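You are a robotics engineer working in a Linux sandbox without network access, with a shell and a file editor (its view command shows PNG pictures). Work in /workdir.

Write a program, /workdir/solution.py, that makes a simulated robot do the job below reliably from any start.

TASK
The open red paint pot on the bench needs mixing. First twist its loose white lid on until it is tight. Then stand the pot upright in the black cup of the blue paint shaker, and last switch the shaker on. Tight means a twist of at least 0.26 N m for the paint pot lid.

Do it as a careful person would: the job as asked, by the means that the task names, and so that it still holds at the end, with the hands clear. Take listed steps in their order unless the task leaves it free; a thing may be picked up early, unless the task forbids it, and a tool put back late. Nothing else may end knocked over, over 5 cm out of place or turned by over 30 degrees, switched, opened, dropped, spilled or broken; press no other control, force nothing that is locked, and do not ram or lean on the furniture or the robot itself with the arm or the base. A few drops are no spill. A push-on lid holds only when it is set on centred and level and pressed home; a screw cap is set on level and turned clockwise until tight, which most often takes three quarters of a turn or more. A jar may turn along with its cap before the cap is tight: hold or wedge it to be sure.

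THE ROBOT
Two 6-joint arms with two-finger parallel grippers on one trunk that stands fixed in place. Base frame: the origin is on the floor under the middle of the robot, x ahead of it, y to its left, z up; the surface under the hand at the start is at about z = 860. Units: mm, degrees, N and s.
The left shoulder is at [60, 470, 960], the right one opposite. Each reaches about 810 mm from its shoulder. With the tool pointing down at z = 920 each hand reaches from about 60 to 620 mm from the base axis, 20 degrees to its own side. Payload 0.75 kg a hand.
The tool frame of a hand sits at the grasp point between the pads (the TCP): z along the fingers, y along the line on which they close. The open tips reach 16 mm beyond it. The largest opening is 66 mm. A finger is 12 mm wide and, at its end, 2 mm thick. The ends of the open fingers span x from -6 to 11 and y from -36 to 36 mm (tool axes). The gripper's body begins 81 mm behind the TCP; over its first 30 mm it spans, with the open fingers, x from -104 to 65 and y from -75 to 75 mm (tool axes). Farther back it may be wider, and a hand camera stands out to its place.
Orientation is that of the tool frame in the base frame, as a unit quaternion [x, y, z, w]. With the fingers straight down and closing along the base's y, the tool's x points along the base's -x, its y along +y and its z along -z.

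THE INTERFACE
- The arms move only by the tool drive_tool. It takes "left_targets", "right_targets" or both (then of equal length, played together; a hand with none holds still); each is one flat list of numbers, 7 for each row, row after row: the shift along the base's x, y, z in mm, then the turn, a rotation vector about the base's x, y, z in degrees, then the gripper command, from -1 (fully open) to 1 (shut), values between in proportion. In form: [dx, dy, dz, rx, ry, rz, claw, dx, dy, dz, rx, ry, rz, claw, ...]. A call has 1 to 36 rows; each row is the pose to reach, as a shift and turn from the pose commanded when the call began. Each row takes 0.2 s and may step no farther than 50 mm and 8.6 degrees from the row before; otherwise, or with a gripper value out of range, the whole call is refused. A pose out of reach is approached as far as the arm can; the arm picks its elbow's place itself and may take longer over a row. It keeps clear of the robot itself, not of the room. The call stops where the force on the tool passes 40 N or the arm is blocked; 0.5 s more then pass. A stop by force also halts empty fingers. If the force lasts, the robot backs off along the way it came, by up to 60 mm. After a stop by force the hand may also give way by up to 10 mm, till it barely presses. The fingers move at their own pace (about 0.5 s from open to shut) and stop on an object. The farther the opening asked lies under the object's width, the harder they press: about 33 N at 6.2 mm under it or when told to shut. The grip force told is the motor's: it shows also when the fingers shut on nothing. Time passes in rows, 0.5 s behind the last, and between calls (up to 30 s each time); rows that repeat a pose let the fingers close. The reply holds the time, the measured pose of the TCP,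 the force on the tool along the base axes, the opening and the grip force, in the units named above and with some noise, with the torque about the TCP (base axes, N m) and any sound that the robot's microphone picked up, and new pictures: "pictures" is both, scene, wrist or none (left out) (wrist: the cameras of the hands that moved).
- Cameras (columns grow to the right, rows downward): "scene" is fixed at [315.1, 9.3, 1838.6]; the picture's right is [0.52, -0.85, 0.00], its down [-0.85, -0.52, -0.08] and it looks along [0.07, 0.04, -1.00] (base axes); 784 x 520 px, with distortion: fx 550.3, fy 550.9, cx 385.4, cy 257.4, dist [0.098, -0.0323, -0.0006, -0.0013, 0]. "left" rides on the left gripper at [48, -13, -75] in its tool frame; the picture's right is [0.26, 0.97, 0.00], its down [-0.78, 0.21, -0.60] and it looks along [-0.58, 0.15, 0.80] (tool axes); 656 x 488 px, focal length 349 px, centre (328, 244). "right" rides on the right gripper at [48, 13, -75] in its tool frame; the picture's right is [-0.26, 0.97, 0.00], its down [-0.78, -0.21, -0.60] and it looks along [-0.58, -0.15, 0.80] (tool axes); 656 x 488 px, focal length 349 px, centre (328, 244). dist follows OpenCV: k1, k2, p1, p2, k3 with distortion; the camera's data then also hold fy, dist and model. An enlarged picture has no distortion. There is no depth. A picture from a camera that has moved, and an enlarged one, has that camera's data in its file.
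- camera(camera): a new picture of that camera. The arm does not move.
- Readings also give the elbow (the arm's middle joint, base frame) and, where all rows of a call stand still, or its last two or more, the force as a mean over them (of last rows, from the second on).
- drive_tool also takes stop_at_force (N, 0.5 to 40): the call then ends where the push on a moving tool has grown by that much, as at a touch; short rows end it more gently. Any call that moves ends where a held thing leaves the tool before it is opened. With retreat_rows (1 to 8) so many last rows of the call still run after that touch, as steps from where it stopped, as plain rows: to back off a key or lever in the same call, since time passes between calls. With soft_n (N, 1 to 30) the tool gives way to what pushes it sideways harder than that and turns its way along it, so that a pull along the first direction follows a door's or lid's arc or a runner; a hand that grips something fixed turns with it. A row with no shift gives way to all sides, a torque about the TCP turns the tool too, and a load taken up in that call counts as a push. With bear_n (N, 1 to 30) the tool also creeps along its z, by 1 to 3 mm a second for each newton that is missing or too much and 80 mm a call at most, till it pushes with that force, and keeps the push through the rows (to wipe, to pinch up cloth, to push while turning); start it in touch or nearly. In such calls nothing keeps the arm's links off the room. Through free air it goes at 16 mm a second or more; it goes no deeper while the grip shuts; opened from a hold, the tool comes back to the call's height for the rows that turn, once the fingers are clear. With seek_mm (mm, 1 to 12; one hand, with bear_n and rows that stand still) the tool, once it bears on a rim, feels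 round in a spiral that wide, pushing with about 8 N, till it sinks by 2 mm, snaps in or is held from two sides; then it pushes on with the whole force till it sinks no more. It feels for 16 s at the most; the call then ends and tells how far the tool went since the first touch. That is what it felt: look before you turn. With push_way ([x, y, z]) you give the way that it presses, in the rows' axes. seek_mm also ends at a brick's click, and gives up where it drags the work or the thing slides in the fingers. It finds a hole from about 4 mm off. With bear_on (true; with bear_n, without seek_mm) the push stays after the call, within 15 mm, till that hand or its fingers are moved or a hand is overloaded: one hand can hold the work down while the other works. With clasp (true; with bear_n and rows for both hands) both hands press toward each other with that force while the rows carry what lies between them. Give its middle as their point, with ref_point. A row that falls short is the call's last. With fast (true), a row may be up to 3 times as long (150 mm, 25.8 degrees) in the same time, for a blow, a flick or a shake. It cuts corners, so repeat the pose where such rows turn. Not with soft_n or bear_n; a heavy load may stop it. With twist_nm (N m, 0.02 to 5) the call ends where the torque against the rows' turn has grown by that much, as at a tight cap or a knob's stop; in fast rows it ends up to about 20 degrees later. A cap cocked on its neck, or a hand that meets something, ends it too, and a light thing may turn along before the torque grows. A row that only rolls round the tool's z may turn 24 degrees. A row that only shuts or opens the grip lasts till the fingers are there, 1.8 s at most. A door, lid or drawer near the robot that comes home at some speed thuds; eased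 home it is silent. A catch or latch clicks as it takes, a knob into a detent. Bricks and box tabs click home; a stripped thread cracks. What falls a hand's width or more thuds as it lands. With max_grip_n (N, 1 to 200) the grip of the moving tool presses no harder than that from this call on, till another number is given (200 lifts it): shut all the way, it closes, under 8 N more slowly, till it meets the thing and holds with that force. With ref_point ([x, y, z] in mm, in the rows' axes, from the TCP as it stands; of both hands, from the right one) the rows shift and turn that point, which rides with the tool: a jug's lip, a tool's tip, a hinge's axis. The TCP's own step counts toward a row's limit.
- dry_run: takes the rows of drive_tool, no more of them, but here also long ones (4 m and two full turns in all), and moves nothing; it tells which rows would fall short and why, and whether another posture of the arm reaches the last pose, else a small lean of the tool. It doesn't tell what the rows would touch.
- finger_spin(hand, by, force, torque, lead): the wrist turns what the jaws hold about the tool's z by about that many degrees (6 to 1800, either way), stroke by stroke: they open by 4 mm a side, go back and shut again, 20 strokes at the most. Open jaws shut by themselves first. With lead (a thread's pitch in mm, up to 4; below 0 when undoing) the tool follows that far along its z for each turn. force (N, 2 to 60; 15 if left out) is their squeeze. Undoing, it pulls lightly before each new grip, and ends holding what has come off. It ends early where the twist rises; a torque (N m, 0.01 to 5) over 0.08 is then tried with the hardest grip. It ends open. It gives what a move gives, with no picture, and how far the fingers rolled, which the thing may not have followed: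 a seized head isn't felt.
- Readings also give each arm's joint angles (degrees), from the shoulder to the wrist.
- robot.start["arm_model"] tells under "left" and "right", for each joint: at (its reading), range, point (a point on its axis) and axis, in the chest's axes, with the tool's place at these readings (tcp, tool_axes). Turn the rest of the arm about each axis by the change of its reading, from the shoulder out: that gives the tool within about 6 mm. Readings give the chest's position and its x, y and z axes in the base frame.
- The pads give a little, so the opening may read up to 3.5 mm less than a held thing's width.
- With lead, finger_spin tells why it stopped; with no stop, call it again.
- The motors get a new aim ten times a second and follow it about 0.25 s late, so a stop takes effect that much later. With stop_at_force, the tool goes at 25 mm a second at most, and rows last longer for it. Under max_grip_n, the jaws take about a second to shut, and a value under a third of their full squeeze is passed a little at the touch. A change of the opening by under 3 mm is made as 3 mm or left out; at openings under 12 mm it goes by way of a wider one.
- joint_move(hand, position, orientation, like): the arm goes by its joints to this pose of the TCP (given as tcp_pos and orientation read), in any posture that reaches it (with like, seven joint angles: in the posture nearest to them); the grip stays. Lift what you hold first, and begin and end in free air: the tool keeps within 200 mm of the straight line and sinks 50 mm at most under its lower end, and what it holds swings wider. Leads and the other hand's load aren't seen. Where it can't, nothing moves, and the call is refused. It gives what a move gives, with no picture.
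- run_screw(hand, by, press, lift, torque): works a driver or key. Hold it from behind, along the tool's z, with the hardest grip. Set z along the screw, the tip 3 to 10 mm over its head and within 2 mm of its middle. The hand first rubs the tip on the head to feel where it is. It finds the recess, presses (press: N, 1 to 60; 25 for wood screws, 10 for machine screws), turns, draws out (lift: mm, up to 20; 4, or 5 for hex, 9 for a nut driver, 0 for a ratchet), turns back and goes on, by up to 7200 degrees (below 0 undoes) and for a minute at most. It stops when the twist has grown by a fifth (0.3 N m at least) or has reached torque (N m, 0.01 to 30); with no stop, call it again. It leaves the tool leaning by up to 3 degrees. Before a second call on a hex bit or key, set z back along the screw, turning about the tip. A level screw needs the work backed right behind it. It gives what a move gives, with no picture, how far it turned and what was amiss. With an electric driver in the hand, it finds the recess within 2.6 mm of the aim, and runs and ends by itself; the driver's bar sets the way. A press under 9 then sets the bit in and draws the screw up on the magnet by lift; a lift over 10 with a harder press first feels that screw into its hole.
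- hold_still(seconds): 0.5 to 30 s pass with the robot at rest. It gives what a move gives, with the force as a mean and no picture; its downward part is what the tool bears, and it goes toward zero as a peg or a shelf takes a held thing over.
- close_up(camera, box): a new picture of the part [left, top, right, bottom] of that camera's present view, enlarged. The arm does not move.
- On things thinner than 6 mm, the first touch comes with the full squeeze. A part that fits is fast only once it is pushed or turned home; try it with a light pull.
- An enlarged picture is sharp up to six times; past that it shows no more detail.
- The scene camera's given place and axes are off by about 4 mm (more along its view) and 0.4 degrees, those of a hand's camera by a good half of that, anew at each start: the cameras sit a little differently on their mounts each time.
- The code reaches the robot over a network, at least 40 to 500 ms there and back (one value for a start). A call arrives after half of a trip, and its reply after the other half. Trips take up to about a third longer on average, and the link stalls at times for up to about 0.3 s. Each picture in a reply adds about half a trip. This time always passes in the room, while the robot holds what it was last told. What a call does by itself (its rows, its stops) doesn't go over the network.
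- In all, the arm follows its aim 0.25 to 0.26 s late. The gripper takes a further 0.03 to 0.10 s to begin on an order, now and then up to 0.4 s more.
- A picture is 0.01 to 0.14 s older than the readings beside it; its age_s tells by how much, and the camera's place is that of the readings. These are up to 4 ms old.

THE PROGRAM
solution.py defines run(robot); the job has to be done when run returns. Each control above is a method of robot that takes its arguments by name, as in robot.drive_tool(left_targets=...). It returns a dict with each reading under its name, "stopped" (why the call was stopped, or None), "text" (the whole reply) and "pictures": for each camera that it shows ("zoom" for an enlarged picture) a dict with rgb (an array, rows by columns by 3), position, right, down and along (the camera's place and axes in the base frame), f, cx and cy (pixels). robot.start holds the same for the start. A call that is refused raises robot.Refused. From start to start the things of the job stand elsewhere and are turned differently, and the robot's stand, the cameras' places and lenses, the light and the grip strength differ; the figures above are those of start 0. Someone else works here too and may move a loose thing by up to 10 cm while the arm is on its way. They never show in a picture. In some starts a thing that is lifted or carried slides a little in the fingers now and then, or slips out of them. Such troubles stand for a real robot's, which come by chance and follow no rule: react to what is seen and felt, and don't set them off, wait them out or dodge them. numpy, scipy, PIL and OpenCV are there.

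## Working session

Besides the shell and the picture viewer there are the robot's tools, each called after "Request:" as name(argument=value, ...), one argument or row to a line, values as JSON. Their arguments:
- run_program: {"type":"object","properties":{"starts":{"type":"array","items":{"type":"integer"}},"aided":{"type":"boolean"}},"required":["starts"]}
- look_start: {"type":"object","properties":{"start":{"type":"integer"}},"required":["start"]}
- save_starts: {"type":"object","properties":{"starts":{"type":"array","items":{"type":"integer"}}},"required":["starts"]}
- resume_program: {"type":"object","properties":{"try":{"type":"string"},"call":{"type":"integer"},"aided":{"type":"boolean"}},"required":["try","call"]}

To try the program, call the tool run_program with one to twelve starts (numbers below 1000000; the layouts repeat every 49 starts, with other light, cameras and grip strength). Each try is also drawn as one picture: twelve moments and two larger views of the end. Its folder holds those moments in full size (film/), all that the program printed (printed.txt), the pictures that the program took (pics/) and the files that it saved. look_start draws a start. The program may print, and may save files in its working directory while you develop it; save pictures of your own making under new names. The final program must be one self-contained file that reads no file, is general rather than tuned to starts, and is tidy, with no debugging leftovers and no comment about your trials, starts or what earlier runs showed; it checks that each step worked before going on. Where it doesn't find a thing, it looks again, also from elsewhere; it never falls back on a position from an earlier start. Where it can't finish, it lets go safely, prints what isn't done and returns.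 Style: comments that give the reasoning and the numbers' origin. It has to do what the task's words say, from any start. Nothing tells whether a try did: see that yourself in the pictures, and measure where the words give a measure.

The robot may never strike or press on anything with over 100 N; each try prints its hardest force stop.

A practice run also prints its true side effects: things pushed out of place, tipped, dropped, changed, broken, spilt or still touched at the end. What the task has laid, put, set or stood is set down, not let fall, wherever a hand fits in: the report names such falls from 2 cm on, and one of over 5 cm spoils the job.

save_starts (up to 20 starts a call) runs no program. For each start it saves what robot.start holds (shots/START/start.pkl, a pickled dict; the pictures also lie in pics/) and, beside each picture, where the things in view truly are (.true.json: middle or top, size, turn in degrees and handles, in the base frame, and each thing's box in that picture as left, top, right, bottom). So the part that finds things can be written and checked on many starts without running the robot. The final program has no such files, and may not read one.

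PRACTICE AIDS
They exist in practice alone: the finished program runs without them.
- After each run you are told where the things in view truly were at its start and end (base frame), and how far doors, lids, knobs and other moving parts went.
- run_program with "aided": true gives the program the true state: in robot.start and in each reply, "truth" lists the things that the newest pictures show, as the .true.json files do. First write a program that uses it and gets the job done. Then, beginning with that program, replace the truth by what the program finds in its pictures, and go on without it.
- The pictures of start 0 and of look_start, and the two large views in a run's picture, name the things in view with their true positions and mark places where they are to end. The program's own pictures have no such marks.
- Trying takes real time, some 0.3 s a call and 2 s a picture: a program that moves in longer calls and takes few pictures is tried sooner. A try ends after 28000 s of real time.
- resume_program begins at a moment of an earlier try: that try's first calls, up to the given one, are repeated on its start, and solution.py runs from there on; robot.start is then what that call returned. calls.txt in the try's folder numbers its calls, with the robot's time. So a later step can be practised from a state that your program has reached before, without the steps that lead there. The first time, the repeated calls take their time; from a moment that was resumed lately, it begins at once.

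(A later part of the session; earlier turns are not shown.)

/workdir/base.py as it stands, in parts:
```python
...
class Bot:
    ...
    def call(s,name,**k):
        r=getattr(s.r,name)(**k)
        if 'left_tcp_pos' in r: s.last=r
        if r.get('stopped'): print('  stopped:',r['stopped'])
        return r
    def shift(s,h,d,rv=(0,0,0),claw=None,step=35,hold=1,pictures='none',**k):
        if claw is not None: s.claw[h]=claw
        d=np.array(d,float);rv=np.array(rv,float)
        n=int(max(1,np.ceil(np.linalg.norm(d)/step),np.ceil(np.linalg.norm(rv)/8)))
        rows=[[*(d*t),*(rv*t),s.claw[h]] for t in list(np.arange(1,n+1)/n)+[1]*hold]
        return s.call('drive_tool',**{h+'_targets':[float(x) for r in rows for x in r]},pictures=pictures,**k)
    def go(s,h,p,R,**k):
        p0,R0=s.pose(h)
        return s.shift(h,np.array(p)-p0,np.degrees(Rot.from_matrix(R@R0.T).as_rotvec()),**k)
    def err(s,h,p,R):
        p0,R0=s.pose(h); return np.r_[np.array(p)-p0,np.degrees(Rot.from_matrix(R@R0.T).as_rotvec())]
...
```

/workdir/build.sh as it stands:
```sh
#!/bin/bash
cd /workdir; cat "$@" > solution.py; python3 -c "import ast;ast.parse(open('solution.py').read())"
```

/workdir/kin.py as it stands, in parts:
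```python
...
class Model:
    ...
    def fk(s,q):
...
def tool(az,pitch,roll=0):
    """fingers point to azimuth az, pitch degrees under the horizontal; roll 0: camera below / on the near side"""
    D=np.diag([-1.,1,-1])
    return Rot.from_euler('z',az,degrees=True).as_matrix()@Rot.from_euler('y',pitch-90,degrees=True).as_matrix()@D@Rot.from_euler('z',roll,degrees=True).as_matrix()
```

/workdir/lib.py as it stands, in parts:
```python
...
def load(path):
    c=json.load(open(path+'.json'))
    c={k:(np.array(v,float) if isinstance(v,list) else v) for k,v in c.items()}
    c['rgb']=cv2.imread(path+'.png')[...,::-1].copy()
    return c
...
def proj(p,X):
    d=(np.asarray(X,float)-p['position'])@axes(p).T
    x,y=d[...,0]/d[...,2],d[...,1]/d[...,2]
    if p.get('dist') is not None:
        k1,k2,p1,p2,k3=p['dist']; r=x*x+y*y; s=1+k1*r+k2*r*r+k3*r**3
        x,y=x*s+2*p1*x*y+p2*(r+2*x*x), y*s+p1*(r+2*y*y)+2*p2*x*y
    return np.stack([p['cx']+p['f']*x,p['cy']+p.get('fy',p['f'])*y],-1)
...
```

```bash
cd /workdir; cat > fing.py <<'E'
from scipy.ndimage import map_coordinates
from scipy.optimize import minimize
def finger_edges(width,ax=9.5,bx=-1.0,z=16.):
    """points on the outline of both fingers, tool frame, with a second point along the same edge"""
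    P,Q=[],[]
    for side in (-1,1):
        y=side*width/2
        A=np.array([ax,y,z]);B=np.array([bx,y,z])
        poly=[A+[2.1,side*9.6,-15],A,B,B+[-5.3,side*1.3,-15]]
        if side>0: poly=poly[::-1]
        for a,b in zip(poly,poly[1:]):
            for t in np.linspace(.15,.85,8): P.append(a+(b-a)*t);Q.append(a+(b-a)*(t+.05))
    return np.array(P),np.array(Q)
def mount_error(pic,tcp,R,width):
    P,Q=finger_edges(width); P=P@R.T+tcp;Q=Q@R.T+tcp
    g=np.log(pic['rgb'][...,0].astype(np.float32)+10)
    def score(off,img,gap):
        d=(off@R.T)[...,None,:]
        u=proj(pic,P-d);t=proj(pic,Q-d)-u;t/=np.linalg.norm(t,axis=-1,keepdims=True)
        n=np.stack([t[...,1],-t[...,0]],-1)*gap
        at=lambda uv: map_coordinates(img,[uv[...,1],uv[...,0]],order=1,mode='nearest')
        return np.tanh(1.5*(at(u+n)-at(u-n))).mean(-1)
    G=np.stack(np.meshgrid(np.arange(-9,9.1,.75),np.arange(-9,9.1,.75),np.arange(-9,9.1,1.5),indexing='ij'),-1).reshape(-1,3)
    x=G[score(G,cv2.GaussianBlur(g,(0,0),1.5),2.5).argmax()]
    img=cv2.GaussianBlur(pic['rgb'][...,0].astype(np.float32),(0,0),.9)/100
    r=minimize(lambda x:-score(x,img,.8),x,method='Nelder-Mead',options=dict(initial_simplex=x+np.r_[[[0,0,0]],np.eye(3)*.7],xatol=.02))
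    return r.x,score(r.x,g,2.5)
E
python3 - <<'E'
exec(open('lib.py').read());exec(open('fing.py').read())
np.set_printoptions(precision=2,suppress=True,linewidth=170)
for h in ('left','right'):
    A=[]
    for s in range(60):
        d=pickle.load(open(f'shots/{s}/start.pkl','rb'))
        x,sc=mount_error(d['pictures'][h],np.array(d[h+'_tcp_pos']),Rot.from_quat(d[h+'_orientation']).as_matrix(),d[h+'_width'])
        A.append(np.r_[x,sc])
    A=np.array(A);print(h,A.mean(0),A.std(0),A.min(0),A.max(0));print(A[:5])
log=pickle.load(open('runs/006_start0/log.pkl','rb'))
for e in log[::2]:
    d=e['read'];h=e['hand']
    print(h,*mount_error(e['pic'],np.array(d[h+'_tcp_pos']),Rot.from_quat(d[h+'_orientation']).as_matrix(),d[h+'_width']),Rot.from_quat(d[h+'_orientation']).inv().apply(e['pic']['position']-d[h+'_tcp_pos']))
E
```

```text
left [ 0.32  0.11 -0.23  0.91] [1.86 1.4  2.86 0.03] [-3.02 -3.17 -6.16  0.84] [4.86 3.99 6.65 0.95]
[[-0.84  3.99 -0.91  0.94]
 [-1.04  0.87  2.64  0.9 ]
 [ 3.28 -0.04 -5.84  0.89]
 [ 0.7   1.68  4.61  0.85]
 [ 0.93  2.62  0.33  0.93]]
right [ 0.39  0.18 -1.24  0.9 ] [1.47 1.45 2.34 0.02] [-3.29 -3.62 -7.12  0.84] [3.79 3.38 2.93 0.94]
[[ 2.98  0.93 -2.55  0.92]
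 [-0.63 -1.33  2.5   0.91]
 [ 0.47  1.43  0.02  0.88]
 [-1.15 -0.9   0.33  0.94]
 [ 0.87  1.72  2.79  0.9 ]]
left [-0.84  3.98 -0.9 ] 0.938435 [ 48.03 -11.7  -74.81]
left [-0.85  4.23 -0.92] 0.8751612 [ 48.1  -12.05 -74.72]
left [-0.56  4.05 -0.8 ] 0.71186924 [ 47.8  -12.   -74.97]
left [-0.66  4.31 -0.92] 0.8592105 [ 47.91 -12.21 -74.8 ]
left [-0.81  4.19 -0.84] 0.7160991 [ 48.15 -12.15 -74.89]
left [-0.48  4.09 -0.87] 0.90277576 [ 47.65 -12.04 -74.87]
left [-0.99  4.07 -0.44] 0.9365144 [ 48.2  -11.84 -75.3 ]
left [-1.12  4.08 -0.64] 0.5984537 [ 48.41 -11.77 -75.16]
right [ 2.75  0.65 -2.5 ] 0.8720017 [ 47.91  13.36 -74.02]
right [ 2.81  0.55 -3.55] 0.48632422 [ 48.6   13.15 -74.69]
right [ 2.88  2.24 -1.54] 0.48859644 [ 48.06  12.02 -74.91]
right [ 5.46  1.48 -1.04] 0.4495401 [ 46.86  12.06 -74.53]
```

```bash
cd /workdir; cat > exp.py <<'E'
def run(robot):
    b=Bot(robot); D=tool(0,90)
    p=np.array([420,170,980.])
    b.go('left',p,D); cmd=np.zeros(3)
    def show(t): print(t,'cmd',cmd,'pos',-b.err('left',p,D),np.array(b.last['left_joint angles']),np.array(b.last['left_contact_force']))
    show('arrive')
    for i in range(3): b.call('hold_still',seconds=.5); show('  wait')
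    for d in ([0,0,-3],[0,0,-3],[0,0,-3],[0,0,-3],[0,0,3],[0,0,3],[0,0,3],[0,0,3],[0,0,3],[2,0,0],[2,0,0],[2,0,0],[-2,0,0],[-2,0,0],[-2,0,0],[-2,0,0],[0,2,0],[0,2,0],[0,2,0],[0,-2,0],[0,-2,0],[0,-2,0],[0,-2,0],[0,0,-40],[0,0,40]):
        cmd+=d; b.shift('left',d); show('step'); b.call('hold_still',seconds=1); show('  wait')
    for i in range(3):
        b.shift('left',[0,0,0],hold=5); show('still rows')
E
./build.sh lib.py kin.py base.py exp.py
```

```text
(no output)
```

Request:
run_program(
  starts=[0],
)

```text
start 0: the program ran to its end; ended at 74 s after 57 calls; force stops 0; side effects: none; picture: runs/007_start0/film.png
truly, at the start (base frame, mm): paint pot middle [321.0, 74.0, 882.0], turned -69.0 degrees; paint shaker cup seat top [608.0, 30.0, 930.0], turned -90.0 degrees; paint shaker mode switch middle [530.0, 2.0, 887.0], turned to -0.0 degrees (shut 0.0, open 40.0); paint pot lid middle [332.0, -10.0, 903.0], turned -60.0 degrees; unpainted cat figure middle [350.0, -120.0, 892.0], turned -80.0 degrees; paint pot middle [332.0, -10.0, 882.0], turned -60.0 degrees; unpainted owl figure middle [380.0, 300.0, 894.0], turned -90.0 degrees; paint pot lid middle [397.0, 80.0, 903.0], turned -85.0 degrees; paint pot middle [397.0, 80.0, 882.0], turned -85.0 degrees; paint pot lid middle [450.0, 200.0, 866.0], turned 180.0 degrees; ultrasonic cleaner start key middle [546.0, 195.0, 902.0], slid to -0.0 (shut 0.0, open 3.0); plinth middle [370.0, 450.0, 871.0], turned -90.0 degrees; paint shaker cup middle [608.0, 30.0, 933.0], slid to -0.0 (shut 0.0, open 4.0); paint shaker middle [600.0, 30.0, 890.0], turned -90.0 degrees; cleaner tank middle [665.0, 250.0, 955.0], turned -180.0 degrees; ultrasonic cleaner middle [650.0, 250.0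, 895.0], turned -90.0 degrees
truly, at the end (base frame, mm): paint pot middle [321.0, 74.0, 882.0], turned -69.0 degrees; paint shaker cup seat top [608.0, 30.0, 930.0], turned -90.0 degrees; paint shaker mode switch middle [530.0, 2.0, 887.0], turned to -0.0 degrees (shut 0.0, open 40.0); paint pot lid middle [397.0, 80.0, 903.0], turned -85.0 degrees; paint pot lid middle [450.0, 200.0, 866.0], turned 180.0 degrees; paint pot middle [397.0, 80.0, 882.0], turned -85.0 degrees; ultrasonic cleaner start key middle [546.0, 195.0, 902.0], slid to -0.0 (shut 0.0, open 3.0); unpainted owl figure middle [380.0, 300.0, 894.0], turned -90.0 degrees; paint pot lid middle [332.0, -10.0, 903.0], turned -60.0 degrees; paint pot middle [332.0, -10.0, 882.0], turned -60.0 degrees; paint shaker cup middle [608.0, 30.0, 933.0], slid to -0.0 (shut 0.0, open 4.0); unpainted cat figure middle [350.0, -120.0, 892.0], turned -80.0 degrees; paint shaker middle [600.0, 30.0, 890.0], turned -90.0 degrees; ultrasonic cleaner middle [650.0, 250.0, 895.0], turned -90.0 degrees; cleaner tank middle [665.0, 250.0, 955.0], turned -180.0 degrees; plinth middle [370.0, 450.0, 871.0], turned -90.0 degrees
truly, parts that move: paint shaker mode switch turns from 0 (shut) to 40 (open) degrees: -0 at the start, -0 to -0 on the way, -0 at the end; ultrasonic cleaner start key slides from 0 (shut) to 3 (open) mm: -0 at the start, -0 to -0 on the way, -0 at the end; paint shaker cup slides from 0 (shut) to 4 (open) mm: -0 at the start, -0 to -0 on the way, -0 at the end
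 -0.3] [39.8 22.8  0.  74.4  0.2 83.7 39.4] [ 9.7 -7.5  3.7]
step cmd [-2.  2.  3.] pos [-3.5  2.3 -5.5  0.5  1.  -0.2] [39.8 22.8  0.  74.8  0.2 83.6 39.4] [ 12.3 -11.2   3.6]
  wait cmd [-2.  2.  3.] pos [-3.6  2.5 -5.5  0.6  1.  -0.2] [39.8 22.7  0.  74.8  0.2 83.6 39.4] [10.8 -9.8  3. ]
step cmd [-2.  4.  3.] pos [-3.5  3.9 -6.8  0.7  1.1 -0.1] [39.6 22.7  0.  75.1  0.2 83.5 39.4] [ 13.7 -11.3   3.7]
  wait cmd [-2.  4.  3.] pos [-3.5  4.1 -6.8  0.7  1.1 -0.1] [39.6 22.7  0.  75.2  0.2 83.5 39.4] [ 12.6 -11.    3.3]
step cmd [-2.  6.  3.] pos [-4.   6.6 -9.7  0.9  1.4 -0.1] [39.4 22.7  0.  75.8  0.2 83.3 39.2] [ 16.1 -13.8   3.4]
  wait cmd [-2.  6.  3.] pos [-4.   6.8 -9.6  0.9  1.4 -0.1] [39.4 22.6  0.  75.8  0.2 83.2 39.2] [ 14.4 -12.8   2.1]
step cmd [-2.  4.  3.] pos [-4.   6.8 -9.4  0.9  1.4 -0.1] [39.4 22.6  0.  75.8  0.2 83.2 39.2] [ 4.2 -3.7 -3. ]
  wait cmd [-2.  4.  3.] pos [-3.8  6.6 -8.8  0.8  1.3 -0.1] [39.4 22.5  0.  75.8  0.2 83.2 39.2] [ 4.4 -3.3 -2.6]
step cmd [-2.  2.  3.] pos [-3.3  5.8 -7.7  0.7  1.1 -0.2] [39.4 22.5  0.  75.6  0.2 83.2 39.2] [-4.2  3.9 -6.4]
  wait cmd [-2.  2.  3.] pos [-3.1  5.6 -7.2  0.6  1.1 -0.2] [39.4 22.5  0.  75.5  0.2 83.2 39.2] [-3.   3.8 -5.9]
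step cmd [-2.  0.  3.] pos [-3.1  4.1 -5.9  0.5  0.9 -0.3] [39.6 22.5  0.  75.3  0.2 83.3 39.2] [-5.3  6.2 -6.2]
  wait cmd [-2.  0.  3.] pos [-2.9  3.9 -5.4  0.3  0.8 -0.3] [39.6 22.5  0.  75.2  0.2 83.3 39.2] [-3.7  4.  -4.5]
step cmd [-2. -2.  3.] pos [-3.4  2.2 -4.5  0.2  0.7 -0.3] [39.8 22.5  0.  75.   0.2 83.3 39.4] [-9.3  8.5 -6.4]
  wait cmd [-2. -2.  3.] pos [-3.6  1.5 -3.7  0.2  0.6 -0.3] [39.9 22.5  0.  74.9  0.2 83.3 39.5] [-8.1  7.3 -5.9]
step cmd [ -2.  -2. -37.] pos [ -2.9  -0.1 -30.7  -0.5  -0.2  -0.3] [40.  22.9  0.  79.5  0.2 77.1 39.6] [ 1.4 -1.4  5.2]
  wait cmd [ -2.  -2. -37.] pos [ -3.1  -0.1 -31.2  -0.5  -0.2  -0.3] [40.  22.9  0.  79.6  0.2 77.1 39.6] [1.9 0.2 6.1]
step cmd [-2. -2.  3.] pos [-5.3  1.2 -8.9  0.7  1.1 -0.3] [40.  22.9  0.  75.2  0.2 83.3 39.7] [-4.3  3.1 -8.2]
  wait cmd [-2. -2.  3.] pos [-5.   1.2 -8.1  0.7  1.  -0.3] [40.  22.9  0.  75.1  0.2 83.3 39.7] [-3.   1.4 -7. ]
still rows cmd [-2. -2.  3.] pos [-4.6  0.9 -7.4  0.6  1.  -0.3] [40.  22.9  0.  75.   0.2 83.4 39.7] [-0.8  1.1 -6.2]
still rows cmd [-2. -2.  3.] pos [-4.5  0.8 -6.9  0.6  1.  -0.2] [40.  22.8  0.  74.9  0.2 83.4 39.7] [-0.1  0.7 -5.6]
still rows cmd [-2. -2.  3.] pos [-4.4  0.9 -6.4  0.5  1.  -0.2] [40.  22.8  0.  74.9  0.2 83.4 39.7] [ 0.1 -0.1 -3.2]
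```

```bash
cd /workdir; cat $(ls -d runs/* | tail -1)/printed.txt | sed 's/  */ /g'
```

```text
arrive cmd [0. 0. 0.] pos [-4.1 1.8 0.1 0.1 0.5 -0.1] [39.9 22. 0. 74.8 0.2 83.5 39.7] [-14. 10.8 -3.1]
 wait cmd [0. 0. 0.] pos [-3.6 1.9 0.2 -0. 0.3 -0.1] [39.8 22.1 0. 74.8 0.2 83.5 39.6] [-13.5 10.2 -2.2]
 wait cmd [0. 0. 0.] pos [-3.4 1.8 0.3 -0. 0.3 -0.1] [39.8 22.1 0. 74.7 0.2 83.5 39.6] [-10.9 9.5 -2.1]
 wait cmd [0. 0. 0.] pos [-3.1 1.7 0.4 -0. 0.3 -0.1] [39.8 22.1 0. 74.7 0.2 83.5 39.6] [-11.7 8.9 -1.6]
step cmd [ 0. 0. -3.] pos [-1.5 1. 0.2 -0.3 -0.1 -0.1] [39.8 22.1 0. 74.7 0.2 83. 39.6] [-0.8 0.2 4.4]
 wait cmd [ 0. 0. -3.] pos [-1.4 1.1 -0.2 -0.3 -0. -0.1] [39.8 22.2 0. 74.7 0.2 83. 39.6] [-2.1 0.5 3.9]
step cmd [ 0. 0. -6.] pos [-1. 0.7 -2.6 -0.5 -0.2 -0.1] [39.7 22.2 0. 75.2 0.2 82.3 39.6] [ 2.2 -2.5 6.4]
 wait cmd [ 0. 0. -6.] pos [-1.1 0.9 -3.1 -0.5 -0.2 -0.1] [39.7 22.2 0. 75.2 0.2 82.2 39.6] [ 1.2 -1.6 6.2]
step cmd [ 0. 0. -9.] pos [-0.8 0.5 -4.8 -0.5 -0.3 -0.1] [39.7 22.2 0. 75.5 0.2 81.8 39.6] [ 2.4 -2. 6.4]
 wait cmd [ 0. 0. -9.] pos [-0.9 0.6 -5.3 -0.5 -0.2 -0.1] [39.7 22.3 0. 75.6 0.2 81.8 39.6] [ 0.7 -0.4 6.9]
step cmd [ 0. 0. -12.] pos [-1.4 0.9 -8.2 -0.5 -0.2 -0.1] [39.7 22.3 0. 76. 0.2 81.3 39.5] [ 1.3 -2.7 5.7]
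 wait cmd [ 0. 0. -12.] pos [-1.4 1. -8.6 -0.5 -0.2 -0.1] [39.7 22.3 0. 76.1 0.2 81.3 39.5] [ 0.2 -0.6 5.1]
step cmd [ 0. 0. -9.] pos [-1.5 1.2 -8.7 -0.3 -0.1 -0.1] [39.7 22.3 0. 76.1 0.2 81.4 39.5] [-9. 6.7 -3.2]
 wait cmd [ 0. 0. -9.] pos [-1.4 1.2 -8.7 -0.3 -0.1 -0.1] [39.7 22.3 0. 76. 0.2 81.4 39.5] [-7.9 5.9 -1.6]
step cmd [ 0. 0. -6.] pos [-2.1 1.9 -8.1 -0.1 0.2 -0.1] [39.7 22.4 0. 75.9 0.2 81.8 39.5] [-12.6 9.9 -6.4]
 wait cmd [ 0. 0. -6.] pos [-1.8 1.8 -7.9 -0.1 0.2 -0.1] [39.7 22.4 0. 75.9 0.2 81.9 39.5] [-10.2 8.8 -5.1]
step cmd [ 0. 0. -3.] pos [-1.9 1.8 -5.9 -0.1 0.2 -0.1] [39.7 22.4 0. 75.5 0.2 82.3 39.5] [-11.7 9.5 -5.1]
 wait cmd [ 0. 0. -3.] pos [-1.7 1.7 -5.6 -0.1 0.2 -0.1] [39.7 22.4 0. 75.4 0.2 82.3 39.5] [-9.7 7. -4.9]
step cmd [0. 0. 0.] pos [-1.8 1.7 -3.3 -0. 0.3 -0.1] [39.7 22.4 0. 74.9 0.2 82.9 39.5] [-10.4 10.4 -5.5]
 wait cmd [0. 0. 0.] pos [-1.7 1.5 -3. -0. 0.3 -0.1] [39.7 22.4 0. 74.9 0.2 82.9 39.5] [-9.9 9.3 -5.2]
step cmd [0. 0. 3.] pos [-2.1 1.6 -1.7 0.1 0.5 -0.1] [39.7 22.4 0. 74.6 0.2 83.4 39.5] [-11.1 9.4 -7.1]
 wait cmd [0. 0. 3.] pos [-1.9 1.4 -1.3 0.1 0.5 -0.1] [39.7 22.4 0. 74.5 0.2 83.4 39.5] [-9.4 8. -5. ]
step cmd [2. 0. 3.] pos [-0.9 0.9 0.5 -0.1 0.2 -0.1] [39.7 22.4 0. 74.1 0.2 83.5 39.5] [-13.2 9.4 -5.6]
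 wait cmd [2. 0. 3.] pos [-0.7 0.8 0.7 -0.1 0.1 -0.1] [39.7 22.5 0. 74. 0.2 83.6 39.5] [-11.3 8.9 -5.7]
step cmd [4. 0. 3.] pos [ 1. 0.4 3. -0.3 -0.1 -0.1] [39.6 22.5 0. 73.5 0.2 83.8 39.4] [-15. 11.7 -6. ]
 wait cmd [4. 0. 3.] pos [ 1.5 0.8 3.2 -0.3 -0.1 -0.1] [39.5 22.6 0. 73.4 0.2 83.8 39.3] [-10.7 7.6 -3.2]
step cmd [6. 0. 3.] pos [ 2.8 1.3 3.3 -0.3 -0.1 -0.1] [39.4 22.7 0. 73.2 0.2 83.9 39.2] [-14.6 12.2 -4.9]
 wait cmd [6. 0. 3.] pos [ 3.2 1.3 3. -0.3 -0.1 -0.2] [39.3 22.8 0. 73.1 0.2 83.9 39.1] [-14.4 11.4 -5.5]
step cmd [4. 0. 3.] pos [ 3.3 1.3 3. -0.3 -0.1 -0.1] [39.3 22.8 0. 73.1 0.2 83.9 39.1] [-3.8 3.8 -0.1]
 wait cmd [4. 0. 3.] pos [ 3.3 1.3 2.9 -0.3 -0. -0.2] [39.3 22.8 0. 73.1 0.2 84. 39.1] [-4. 4.3 1.2]
step cmd [2. 0. 3.] pos [ 2.1 1.2 1.9 -0.2 0.1 -0.3] [39.5 22.8 0. 73.2 0.2 83.9 39.1] [ 7.7 -3.9 4.8]
 wait cmd [2. 0. 3.] pos [ 1.9 1.2 1.6 -0.1 0.1 -0.3] [39.5 22.8 0. 73.3 0.2 83.9 39.1] [ 5.7 -3.1 4.1]
step cmd [0. 0. 3.] pos [-0.4 1. -1.1 0.1 0.5 -0.3] [39.6 22.8 0. 73.8 0.2 83.8 39.3] [ 8.8 -7.2 5. ]
 wait cmd [0. 0. 3.] pos [-0.6 1. -1.4 0.2 0.5 -0.3] [39.7 22.8 0. 73.9 0.2 83.8 39.3] [ 7.3 -5. 4.3]
step cmd [-2. 0. 3.] pos [-2.3 1.3 -3.5 0.5 0.7 -0.3] [39.8 22.8 0. 74.3 0.2 83.7 39.4] [11.2 -8.4 4.7]
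 wait cmd [-2. 0. 3.] pos [-2.5 1.4 -3.7 0.5 0.8 -0.3] [39.8 22.8 0. 74.4 0.2 83.7 39.4] [ 9.7 -7.5 3.7]
step cmd [-2. 2. 3.] pos [-3.5 2.3 -5.5 0.5 1. -0.2] [39.8 22.8 0. 74.8 0.2 83.6 39.4] [ 12.3 -11.2 3.6]
 wait cmd [-2. 2. 3.] pos [-3.6 2.5 -5.5 0.6 1. -0.2] [39.8 22.7 0. 74.8 0.2 83.6 39.4] [10.8 -9.8 3. ]
step cmd [-2. 4. 3.] pos [-3.5 3.9 -6.8 0.7 1.1 -0.1] [39.6 22.7 0. 75.1 0.2 83.5 39.4] [ 13.7 -11.3 3.7]
 wait cmd [-2. 4. 3.] pos [-3.5 4.1 -6.8 0.7 1.1 -0.1] [39.6 22.7 0. 75.2 0.2 83.5 39.4] [ 12.6 -11. 3.3]
step cmd [-2. 6. 3.] pos [-4. 6.6 -9.7 0.9 1.4 -0.1] [39.4 22.7 0. 75.8 0.2 83.3 39.2] [ 16.1 -13.8 3.4]
 wait cmd [-2. 6. 3.] pos [-4. 6.8 -9.6 0.9 1.4 -0.1] [39.4 22.6 0. 75.8 0.2 83.2 39.2] [ 14.4 -12.8 2.1]
step cmd [-2. 4. 3.] pos [-4. 6.8 -9.4 0.9 1.4 -0.1] [39.4 22.6 0. 75.8 0.2 83.2 39.2] [ 4.2 -3.7 -3. ]
 wait cmd [-2. 4. 3.] pos [-3.8 6.6 -8.8 0.8 1.3 -0.1] [39.4 22.5 0. 75.8 0.2 83.2 39.2] [ 4.4 -3.3 -2.6]
step cmd [-2. 2. 3.] pos [-3.3 5.8 -7.7 0.7 1.1 -0.2] [39.4 22.5 0. 75.6 0.2 83.2 39.2] [-4.2 3.9 -6.4]
 wait cmd [-2. 2. 3.] pos [-3.1 5.6 -7.2 0.6 1.1 -0.2] [39.4 22.5 0. 75.5 0.2 83.2 39.2] [-3. 3.8 -5.9]
step cmd [-2. 0. 3.] pos [-3.1 4.1 -5.9 0.5 0.9 -0.3] [39.6 22.5 0. 75.3 0.2 83.3 39.2] [-5.3 6.2 -6.2]
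 wait cmd [-2. 0. 3.] pos [-2.9 3.9 -5.4 0.3 0.8 -0.3] [39.6 22.5 0. 75.2 0.2 83.3 39.2] [-3.7 4. -4.5]
step cmd [-2. -2. 3.] pos [-3.4 2.2 -4.5 0.2 0.7 -0.3] [39.8 22.5 0. 75. 0.2 83.3 39.4] [-9.3 8.5 -6.4]
 wait cmd [-2. -2. 3.] pos [-3.6 1.5 -3.7 0.2 0.6 -0.3] [39.9 22.5 0. 74.9 0.2 83.3 39.5] [-8.1 7.3 -5.9]
step cmd [ -2. -2. -37.] pos [ -2.9 -0.1 -30.7 -0.5 -0.2 -0.3] [40. 22.9 0. 79.5 0.2 77.1 39.6] [ 1.4 -1.4 5.2]
 wait cmd [ -2. -2. -37.] pos [ -3.1 -0.1 -31.2 -0.5 -0.2 -0.3] [40. 22.9 0. 79.6 0.2 77.1 39.6] [1.9 0.2 6.1]
step cmd [-2. -2. 3.] pos [-5.3 1.2 -8.9 0.7 1.1 -0.3] [40. 22.9 0. 75.2 0.2 83.3 39.7] [-4.3 3.1 -8.2]
 wait cmd [-2. -2. 3.] pos [-5. 1.2 -8.1 0.7 1. -0.3] [40. 22.9 0. 75.1 0.2 83.3 39.7] [-3. 1.4 -7. ]
still rows cmd [-2. -2. 3.] pos [-4.6 0.9 -7.4 0.6 1. -0.3] [40. 22.9 0. 75. 0.2 83.4 39.7] [-0.8 1.1 -6.2]
still rows cmd [-2. -2. 3.] pos [-4.5 0.8 -6.9 0.6 1. -0.2] [40. 22.8 0. 74.9 0.2 83.4 39.7] [-0.1 0.7 -5.6]
still rows cmd [-2. -2. 3.] pos [-4.4 0.9 -6.4 0.5 1. -0.2] [40. 22.8 0. 74.9 0.2 83.4 39.7] [ 0.1 -0.1 -3.2]
```

```bash
cd /workdir; cat > exp.py <<'E'
def run(robot):
    b=Bot(robot); D=tool(0,90); rng=np.random.default_rng(1); out=[]
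    b.go('left',[400,230,1060],D); b.go('right',[300,-200,1100],tool(30,60))
    for i in range(40):
        k={}
        for h in ('left','right'):
            d=np.r_[rng.normal(0,4,3),rng.normal(0,1,3)]*(2.5 if i%3==0 else .7)
            k[h+'_targets']=[float(x) for x in np.r_[d,-1]]*3
        r=b.call('drive_tool',**k,pictures='none')
        out.append((k,{a:v for a,v in r.items() if a not in('pictures','truth')}))
    pickle.dump((out,robot.start['arm_model']),open('id.pkl','wb'))
E
./build.sh lib.py kin.py base.py exp.py
```

```text
(no output)
```

Request:
run_program(
  starts=[0,49],
)

```text
start 0: the program ran to its end; ended at 50 s after 42 calls; force stops 0; side effects: none; picture: runs/008_start0/film.png
truly, at the start (base frame, mm): paint pot middle [321.0, 74.0, 882.0], turned -69.0 degrees; paint shaker cup seat top [608.0, 30.0, 930.0], turned -90.0 degrees; paint shaker mode switch middle [530.0, 2.0, 887.0], turned to -0.0 degrees (shut 0.0, open 40.0); paint pot lid middle [332.0, -10.0, 903.0], turned -60.0 degrees; unpainted cat figure middle [350.0, -120.0, 892.0], turned -80.0 degrees; paint pot middle [332.0, -10.0, 882.0], turned -60.0 degrees; unpainted owl figure middle [380.0, 300.0, 894.0], turned -90.0 degrees; paint pot lid middle [397.0, 80.0, 903.0], turned -85.0 degrees; paint pot middle [397.0, 80.0, 882.0], turned -85.0 degrees; paint pot lid middle [450.0, 200.0, 866.0], turned 180.0 degrees; ultrasonic cleaner start key middle [546.0, 195.0, 902.0], slid to -0.0 (shut 0.0, open 3.0); plinth middle [370.0, 450.0, 871.0], turned -90.0 degrees; paint shaker cup middle [608.0, 30.0, 933.0], slid to -0.0 (shut 0.0, open 4.0); paint shaker middle [600.0, 30.0, 890.0], turned -90.0 degrees; cleaner tank middle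 [665.0, 250.0, 955.0], turned -180.0 degrees; ultrasonic cleaner middle [650.0, 250.0, 895.0], turned -90.0 degrees
truly, at the end (base frame, mm): paint pot middle [321.0, 74.0, 882.0], turned -69.0 degrees; paint shaker cup seat top [608.0, 30.0, 930.0], turned -90.0 degrees; paint shaker mode switch middle [530.0, 2.0, 887.0], turned to -0.0 degrees (shut 0.0, open 40.0); paint pot lid middle [450.0, 200.0, 866.0], turned 180.0 degrees; unpainted owl figure middle [380.0, 300.0, 894.0], turned -90.0 degrees; paint pot lid middle [397.0, 80.0, 903.0], turned -85.0 degrees; ultrasonic cleaner start key middle [546.0, 195.0, 902.0], slid to -0.0 (shut 0.0, open 3.0); paint pot middle [397.0, 80.0, 882.0], turned -85.0 degrees; unpainted cat figure middle [350.0, -120.0, 892.0], turned -80.0 degrees; paint pot lid middle [332.0, -10.0, 903.0], turned -60.0 degrees; ultrasonic cleaner middle [650.0, 250.0, 895.0], turned -90.0 degrees; paint pot middle [332.0, -10.0, 882.0], turned -60.0 degrees; cleaner tank middle [665.0, 250.0, 955.0], turned -180.0 degrees; plinth middle [370.0, 450.0, 871.0], turned -90.0 degrees; paint shaker cup middle [608.0, 30.0, 933.0], slid to -0.0 (shut 0.0, open 4.0); paint shaker middle [600.0, 30.0, 890.0], turned -90.0 degrees
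truly, parts that move: paint shaker mode switch turns from 0 (shut) to 40 (open) degrees: -0 at the start, -0 to -0 on the way, -0 at the end; ultrasonic cleaner start key slides from 0 (shut) to 3 (open) mm: -0 at the start, -0 to -0 on the way, -0 at the end; paint shaker cup slides from 0 (shut) to 4 (open) mm: -0 at the start, -0 to -0 on the way, -0 at the end

start 49: the program ran to its end; ended at 59 s after 42 calls; force stops 0; side effects: none; picture: runs/008_start49/film.png
truly, at the start (base frame, mm): paint pot middle [321.0, 74.0, 882.0], turned -69.0 degrees; paint shaker cup seat top [608.0, 30.0, 930.0], turned -90.0 degrees; paint shaker mode switch middle [530.0, 2.0, 887.0], turned to -0.0 degrees (shut 0.0, open 40.0); paint pot lid middle [332.0, -10.0, 903.0], turned -60.0 degrees; unpainted owl figure middle [380.0, 300.0, 894.0], turned -90.0 degrees; paint pot middle [332.0, -10.0, 882.0], turned -60.0 degrees; unpainted cat figure middle [350.0, -120.0, 892.0], turned -80.0 degrees; paint pot lid middle [397.0, 80.0, 903.0], turned -85.0 degrees; paint pot lid middle [450.0, 200.0, 866.0], turned 180.0 degrees; paint pot middle [397.0, 80.0, 882.0], turned -85.0 degrees; ultrasonic cleaner start key middle [546.0, 195.0, 902.0], slid to -0.0 (shut 0.0, open 3.0); plinth middle [370.0, 450.0, 871.0], turned -90.0 degrees; bench drill power switch middle [535.0, 520.0, 1094.0], turned to -0.0 degrees (shut 0.0, open 40.0); cleaner tank middle [665.0, 250.0, 955.0], turned 180.0 degrees; plinth middle [370.0, 530.0, 871.0], turned -90.0 degrees; paint shaker cup middle [608.0, 30.0, 933.0], slid to -0.0 (shut 0.0, open 4.0)
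truly, at the end (base frame, mm): paint pot middle [321.0, 74.0, 882.0], turned -69.0 degrees; paint shaker cup seat top [608.0, 30.0, 930.0], turned -90.0 degrees; paint shaker mode switch middle [530.0, 2.0, 887.0], turned to -0.0 degrees (shut 0.0, open 40.0); paint pot lid middle [450.0, 200.0, 866.0], turned 180.0 degrees; unpainted owl figure middle [380.0, 300.0, 894.0], turned -90.0 degrees; paint pot lid middle [397.0, 80.0, 903.0], turned -85.0 degrees; ultrasonic cleaner start key middle [546.0, 195.0, 902.0], slid to -0.0 (shut 0.0, open 3.0); paint pot middle [397.0, 80.0, 882.0], turned -85.0 degrees; unpainted cat figure middle [350.0, -120.0, 892.0], turned -80.0 degrees; paint pot lid middle [332.0, -10.0, 903.0], turned -60.0 degrees; ultrasonic cleaner middle [650.0, 250.0, 895.0], turned -90.0 degrees; paint pot middle [332.0, -10.0, 882.0], turned -60.0 degrees; cleaner tank middle [665.0, 250.0, 955.0], turned 180.0 degrees; plinth middle [370.0, 450.0, 871.0], turned -90.0 degrees; paint shaker cup middle [608.0, 30.0, 933.0], slid to -0.0 (shut 0.0, open 4.0); paint shaker middle [600.0, 30.0, 890.0], turned -90.0 degrees
truly, parts that move: paint shaker mode switch turns from 0 (shut) to 40 (open) degrees: -0 at the start, -0 to -0 on the way, -0 at the end; ultrasonic cleaner start key slides from 0 (shut) to 3 (open) mm: -0 at the start, -0 to -0 on the way, -0 at the end; bench drill power switch turns from 0 (shut) to 40 (open) degrees: -0 at the start, -0 to -0 on the way, -0 at the end; paint shaker cup slides from 0 (shut) to 4 (open) mm: -0 at the start, -0 to -0 on the way, -0 at the end
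```

```bash
cd /workdir; cat > t_id.py <<'E'
from kin import *
import pickle,sys,glob,cv2
np.set_printoptions(precision=2,suppress=True,linewidth=170)
img=np.full((4*200,6*260,3),255,np.uint8);row=0
for f in sorted(glob.glob('runs/*/id.pkl')):
    out,am=pickle.load(open(f,'rb'))
    for h in ('left','right'):
        M=Model(am[h]);Q=[];T=[];L=[]
        for i,(k,r) in enumerate(out):
            q=np.array(r[h+'_joint angles']);p=np.array(r[h+'_tcp_pos']);R=Rot.from_quat(r[h+'_orientation'])
            d=np.array(k[h+'_targets'][:6])
            if i==0: pc,Rc=p.copy(),R
            else: pc=pc+d[:3];Rc=Rot.from_rotvec(np.radians(d[3:]))*Rc
            J=M.fk(q)[2][:,[0,1,3,4,5,6]]
            L.append(np.degrees(np.linalg.solve(J,np.r_[pc-p,(Rc*R.inv()).as_rotvec()])))
            T.append(-J.T@np.r_[np.array(r[h+'_contact_force'])/1000,r[h+'_wrist_torque']]);Q.append(q[[0,1,3,4,5,6]])
        L,T,Q=map(np.array,(L,T,Q));dQ=np.diff(Q,axis=0)
        print(f,h)
        for j in range(6):
            a=np.polyfit(L[:,j],T[:,j],1);up=dQ[:,j]>.25;dn=dQ[:,j]<-.25
            print('  j',j,'kp Nm/deg %.3f'%a[0],'res %.3f'%np.std(T[:,j]-np.polyval(a,L[:,j])),'tau up %.2f(%.2f) dn %.2f(%.2f)'%(T[1:,j][up].mean(),T[1:,j][up].std(),T[1:,j][dn].mean(),T[1:,j][dn].std()),'lead up %.2f(%.2f) dn %.2f(%.2f)'%(L[1:,j][up].mean(),L[1:,j][up].std(),L[1:,j][dn].mean(),L[1:,j][dn].std()))
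E
python3 t_id.py
```

```text
runs/008_start0/id.pkl left
  j 0 kp Nm/deg 1.055 res 0.296 tau up 0.07(0.22) dn -0.28(0.30) lead up -0.03(0.10) dn -0.26(0.09)
  j 1 kp Nm/deg -0.556 res 1.137 tau up -1.42(0.40) dn 0.35(0.04) lead up 0.60(0.37) dn -1.63(0.13)
  j 2 kp Nm/deg 5.140 res 2.625 tau up 3.92(1.22) dn -4.93(0.82) lead up 0.77(0.27) dn -0.19(0.52)
  j 3 kp Nm/deg 0.010 res 0.151 tau up -0.06(0.17) dn -0.03(0.12) lead up -0.09(0.17) dn -0.23(0.14)
  j 4 kp Nm/deg -2.693 res 2.112 tau up -1.75(2.40) dn 1.78(1.81) lead up -0.16(0.27) dn -0.80(0.18)
  j 5 kp Nm/deg 0.111 res 0.028 tau up 0.03(0.02) dn -0.03(0.02) lead up 0.25(0.15) dn -0.23(0.15)
runs/008_start0/id.pkl right
  j 0 kp Nm/deg 0.540 res 0.578 tau up 0.33(0.44) dn -0.38(0.56) lead up -0.08(0.17) dn -0.23(0.21)
  j 1 kp Nm/deg -0.220 res 0.796 tau up -0.70(0.32) dn 0.05(0.22) lead up 1.63(0.17) dn 0.03(0.19)
  j 2 kp Nm/deg 6.399 res 1.924 tau up 3.63(0.41) dn -3.90(0.48) lead up 0.14(0.21) dn -0.64(0.27)
  j 3 kp Nm/deg -0.197 res 0.262 tau up -0.11(0.23) dn 0.23(0.23) lead up 0.15(0.40) dn -0.11(0.37)
  j 4 kp Nm/deg -2.219 res 1.617 tau up -0.72(1.36) dn 1.10(1.45) lead up 0.38(0.20) dn 0.21(0.19)
  j 5 kp Nm/deg -0.042 res 0.054 tau up -0.02(0.06) dn 0.03(0.04) lead up 0.08(0.40) dn -0.17(0.45)
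runs/008_start49/id.pkl left
  j 0 kp Nm/deg 0.753 res 0.296 tau up 0.16(0.21) dn -0.19(0.26) lead up 0.17(0.08) dn -0.06(0.12)
  j 1 kp Nm/deg -0.525 res 1.237 tau up -1.49(0.29) dn 0.23(0.35) lead up 0.38(0.15) dn -1.82(0.08)
  j 2 kp Nm/deg 7.600 res 1.824 tau up 3.81(1.27) dn -4.92(0.78) lead up 0.70(0.22) dn -0.27(0.23)
  j 3 kp Nm/deg -0.024 res 0.124 tau up -0.03(0.08) dn -0.02(0.13) lead up 0.00(0.11) dn -0.17(0.11)
  j 4 kp Nm/deg -4.955 res 1.865 tau up -1.44(2.49) dn 1.98(1.74) lead up 0.08(0.23) dn -0.41(0.22)
  j 5 kp Nm/deg 0.087 res 0.040 tau up 0.04(0.03) dn -0.04(0.02) lead up 0.47(0.19) dn -0.04(0.19)
runs/008_start49/id.pkl right
  j 0 kp Nm/deg 0.946 res 0.457 tau up 0.07(0.54) dn -0.51(0.34) lead up 0.07(0.20) dn -0.18(0.20)
  j 1 kp Nm/deg -0.226 res 0.704 tau up -0.48(0.56) dn 0.10(0.21) lead up 1.78(0.20) dn 0.24(0.20)
  j 2 kp Nm/deg 6.850 res 1.397 tau up 3.60(0.61) dn -3.77(0.34) lead up -0.12(0.16) dn -1.10(0.20)
  j 3 kp Nm/deg -0.146 res 0.216 tau up -0.11(0.20) dn 0.09(0.22) lead up -0.11(0.38) dn -0.49(0.34)
  j 4 kp Nm/deg -3.059 res 1.444 tau up -0.90(1.18) dn 1.26(1.37) lead up 0.47(0.23) dn 0.11(0.16)
  j 5 kp Nm/deg -0.050 res 0.051 tau up -0.02(0.05) dn 0.03(0.04) lead up 0.52(0.56) dn 0.01(0.31)
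```

```bash
cd /workdir; for v in "r[h+'_contact_force'])\/1000,-np.array(r[h+'_wrist_torque'])" "r[h+'_contact_force'])\/1000,0,0,0"; do sed "s/r\[h+'_contact_force'\])\/1000,r\[h+'_wrist_torque'\]/$v/" t_id.py > /tmp/t.py; PYTHONPATH=. python3 /tmp/t.py | head -14 | cut -c1-80; done; python3 - <<'E'
import pickle,numpy as np
out,am=pickle.load(open('/workdir/runs/008_start0/id.pkl','rb'))
for k,r in out[:10]: print(r['left_contact_force'],r['left_wrist_torque'],r['left_mean force'])
E
```

```text
[-5.0, 3.8, -4.3] [-0.08, -0.29, 0.07] [-6.21, 3.39, -3.64]
[-2.2, 1.9, -0.6] [-0.3, -0.26, 0.07] [-3.14, 2.38, -1.94]
[7.5, -5.3, 4.2] [-0.02, -0.2, 0.0] [7.83, -4.33, 4.37]
[12.4, -9.0, 5.8] [0.19, 0.42, -0.06] [12.57, -8.91, 6.67]
[6.4, -6.5, 1.6] [0.05, -0.09, 0.06] [6.31, -5.49, 1.52]
[14.2, -10.7, 6.4] [0.34, 0.34, 0.0] [14.0, -10.85, 6.75]
[14.2, -10.1, 3.7] [-0.33, -0.33, 0.03] [14.99, -10.07, 3.71]
[10.4, -9.3, 2.0] [-0.16, -0.37, 0.03] [11.38, -9.05, 2.29]
[14.3, -10.1, 6.5] [0.21, 0.45, -0.03] [13.92, -9.3, 5.95]
[-8.6, 6.9, -2.4] [0.16, 0.42, 0.01] [-10.85, 7.38, -4.15]Traceback (most recent call last):
  File "/tmp/t.py", line 2, in <module>
    import pickle,sys,glob,cv2
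ModuleNotFoundError: No module named 'cv2'
Traceback (most recent call last):
  File "/tmp/t.py", line 2, in <module>
    import pickle,sys,glob,cv2
ModuleNotFoundError: No module named 'cv2'
```

```bash
cd /workdir; cat > t_id2.py <<'E'
from kin import *
import pickle,sys,glob
np.set_printoptions(precision=2,suppress=True,linewidth=170)
for f in sorted(glob.glob('runs/*/id.pkl')):
    out,am=pickle.load(open(f,'rb'))
    for h in ('left','right'):
        M=Model(am[h]);Q=[];T=[];L=[];T2=[];T3=[]
        for i,(k,r) in enumerate(out):
            q=np.array(r[h+'_joint angles']);p=np.array(r[h+'_tcp_pos']);R=Rot.from_quat(r[h+'_orientation'])
            d=np.array(k[h+'_targets'][:6])
            if i==0: pc,Rc=p.copy(),R
            else: pc=pc+d[:3];Rc=Rot.from_rotvec(np.radians(d[3:]))*Rc
            J=M.fk(q)[2][:,[0,1,3,4,5,6]]
            L.append(np.degrees(np.linalg.solve(J,np.r_[pc-p,(Rc*R.inv()).as_rotvec()])))
            T.append(-J[:3].T@np.array(r[h+'_contact_force'])/1000);T2.append(-J[3:].T@np.array(r[h+'_wrist_torque']));Q.append(q[[0,1,3,4,5,6]])
        L,T,T2,Q=map(np.array,(L,T,T2,Q));dQ=np.diff(Q,axis=0)
        print(f,h)
        for j in range(6):
            X=np.c_[L,np.ones(len(L))]
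            s=''
            for Y in (T,T2):
                a=np.linalg.lstsq(X,Y[:,j],rcond=None)[0]; s+=' %s res %.2f/%.2f'%(a[:6],np.std(Y[:,j]-X@a),np.std(Y[:,j]))
            print(j,s)
        break
E
python3 t_id2.py
```

```text
runs/008_start0/id.pkl left
0  [ 1.18  0.08  0.05  0.1  -0.03 -0.25] res 0.29/0.33 [ 0.07 -0.01  0.    0.01  0.01 -0.07] res 0.03/0.04
1  [-4.89  0.48  2.76 -0.07  0.22  2.4 ] res 0.80/1.53 [ 0.86  0.05 -0.02  0.12  0.72 -0.39] res 0.21/0.40
2  [-10.49  -2.46   4.2    0.11   1.3    5.02] res 1.61/4.17 [ 0.86  0.05 -0.02  0.12  0.72 -0.39] res 0.21/0.40
3  [ 0.56 -0.01  0.05  0.07 -0.02  0.09] res 0.14/0.17 [-0.09  0.01 -0.01  0.17 -0.04 -0.11] res 0.08/0.09
4  [-5.67 -2.15  1.82  0.19  0.91  2.65] res 0.86/2.59 [ 0.86  0.05 -0.02  0.12  0.73 -0.38] res 0.21/0.40
5  [-0. -0.  0.  0.  0.  0.] res 0.00/0.00 [-0.06  0.    0.02 -0.04  0.02  0.12] res 0.03/0.04
runs/008_start49/id.pkl left
0  [ 1.31 -0.04 -0.05  0.25  0.15 -0.23] res 0.29/0.33 [ 0.04 -0.    0.01 -0.14  0.03 -0.11] res 0.04/0.05
1  [-2.73  0.98  3.46  0.42 -1.07  0.98] res 0.79/1.60 [ 0.44 -0.03 -0.03 -0.01  1.06 -0.05] res 0.23/0.39
2  [-5.15 -1.6   5.97  1.11 -0.92  1.32] res 1.59/4.31 [ 0.44 -0.03 -0.03 -0.01  1.06 -0.05] res 0.23/0.39
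3  [ 0.46 -0.05  0.08 -0.02  0.15  0.04] res 0.11/0.15 [-0.13 -0.02 -0.05  0.2   0.01  0.  ] res 0.07/0.09
4  [-2.67 -1.75  2.81  0.57 -0.13  0.56] res 0.85/2.67 [ 0.44 -0.03 -0.02 -0.01  1.07 -0.05] res 0.23/0.39
5  [-0. -0.  0.  0. -0.  0.] res 0.00/0.00 [-0.05  0.    0.    0.07 -0.05  0.1 ] res 0.03/0.05
```

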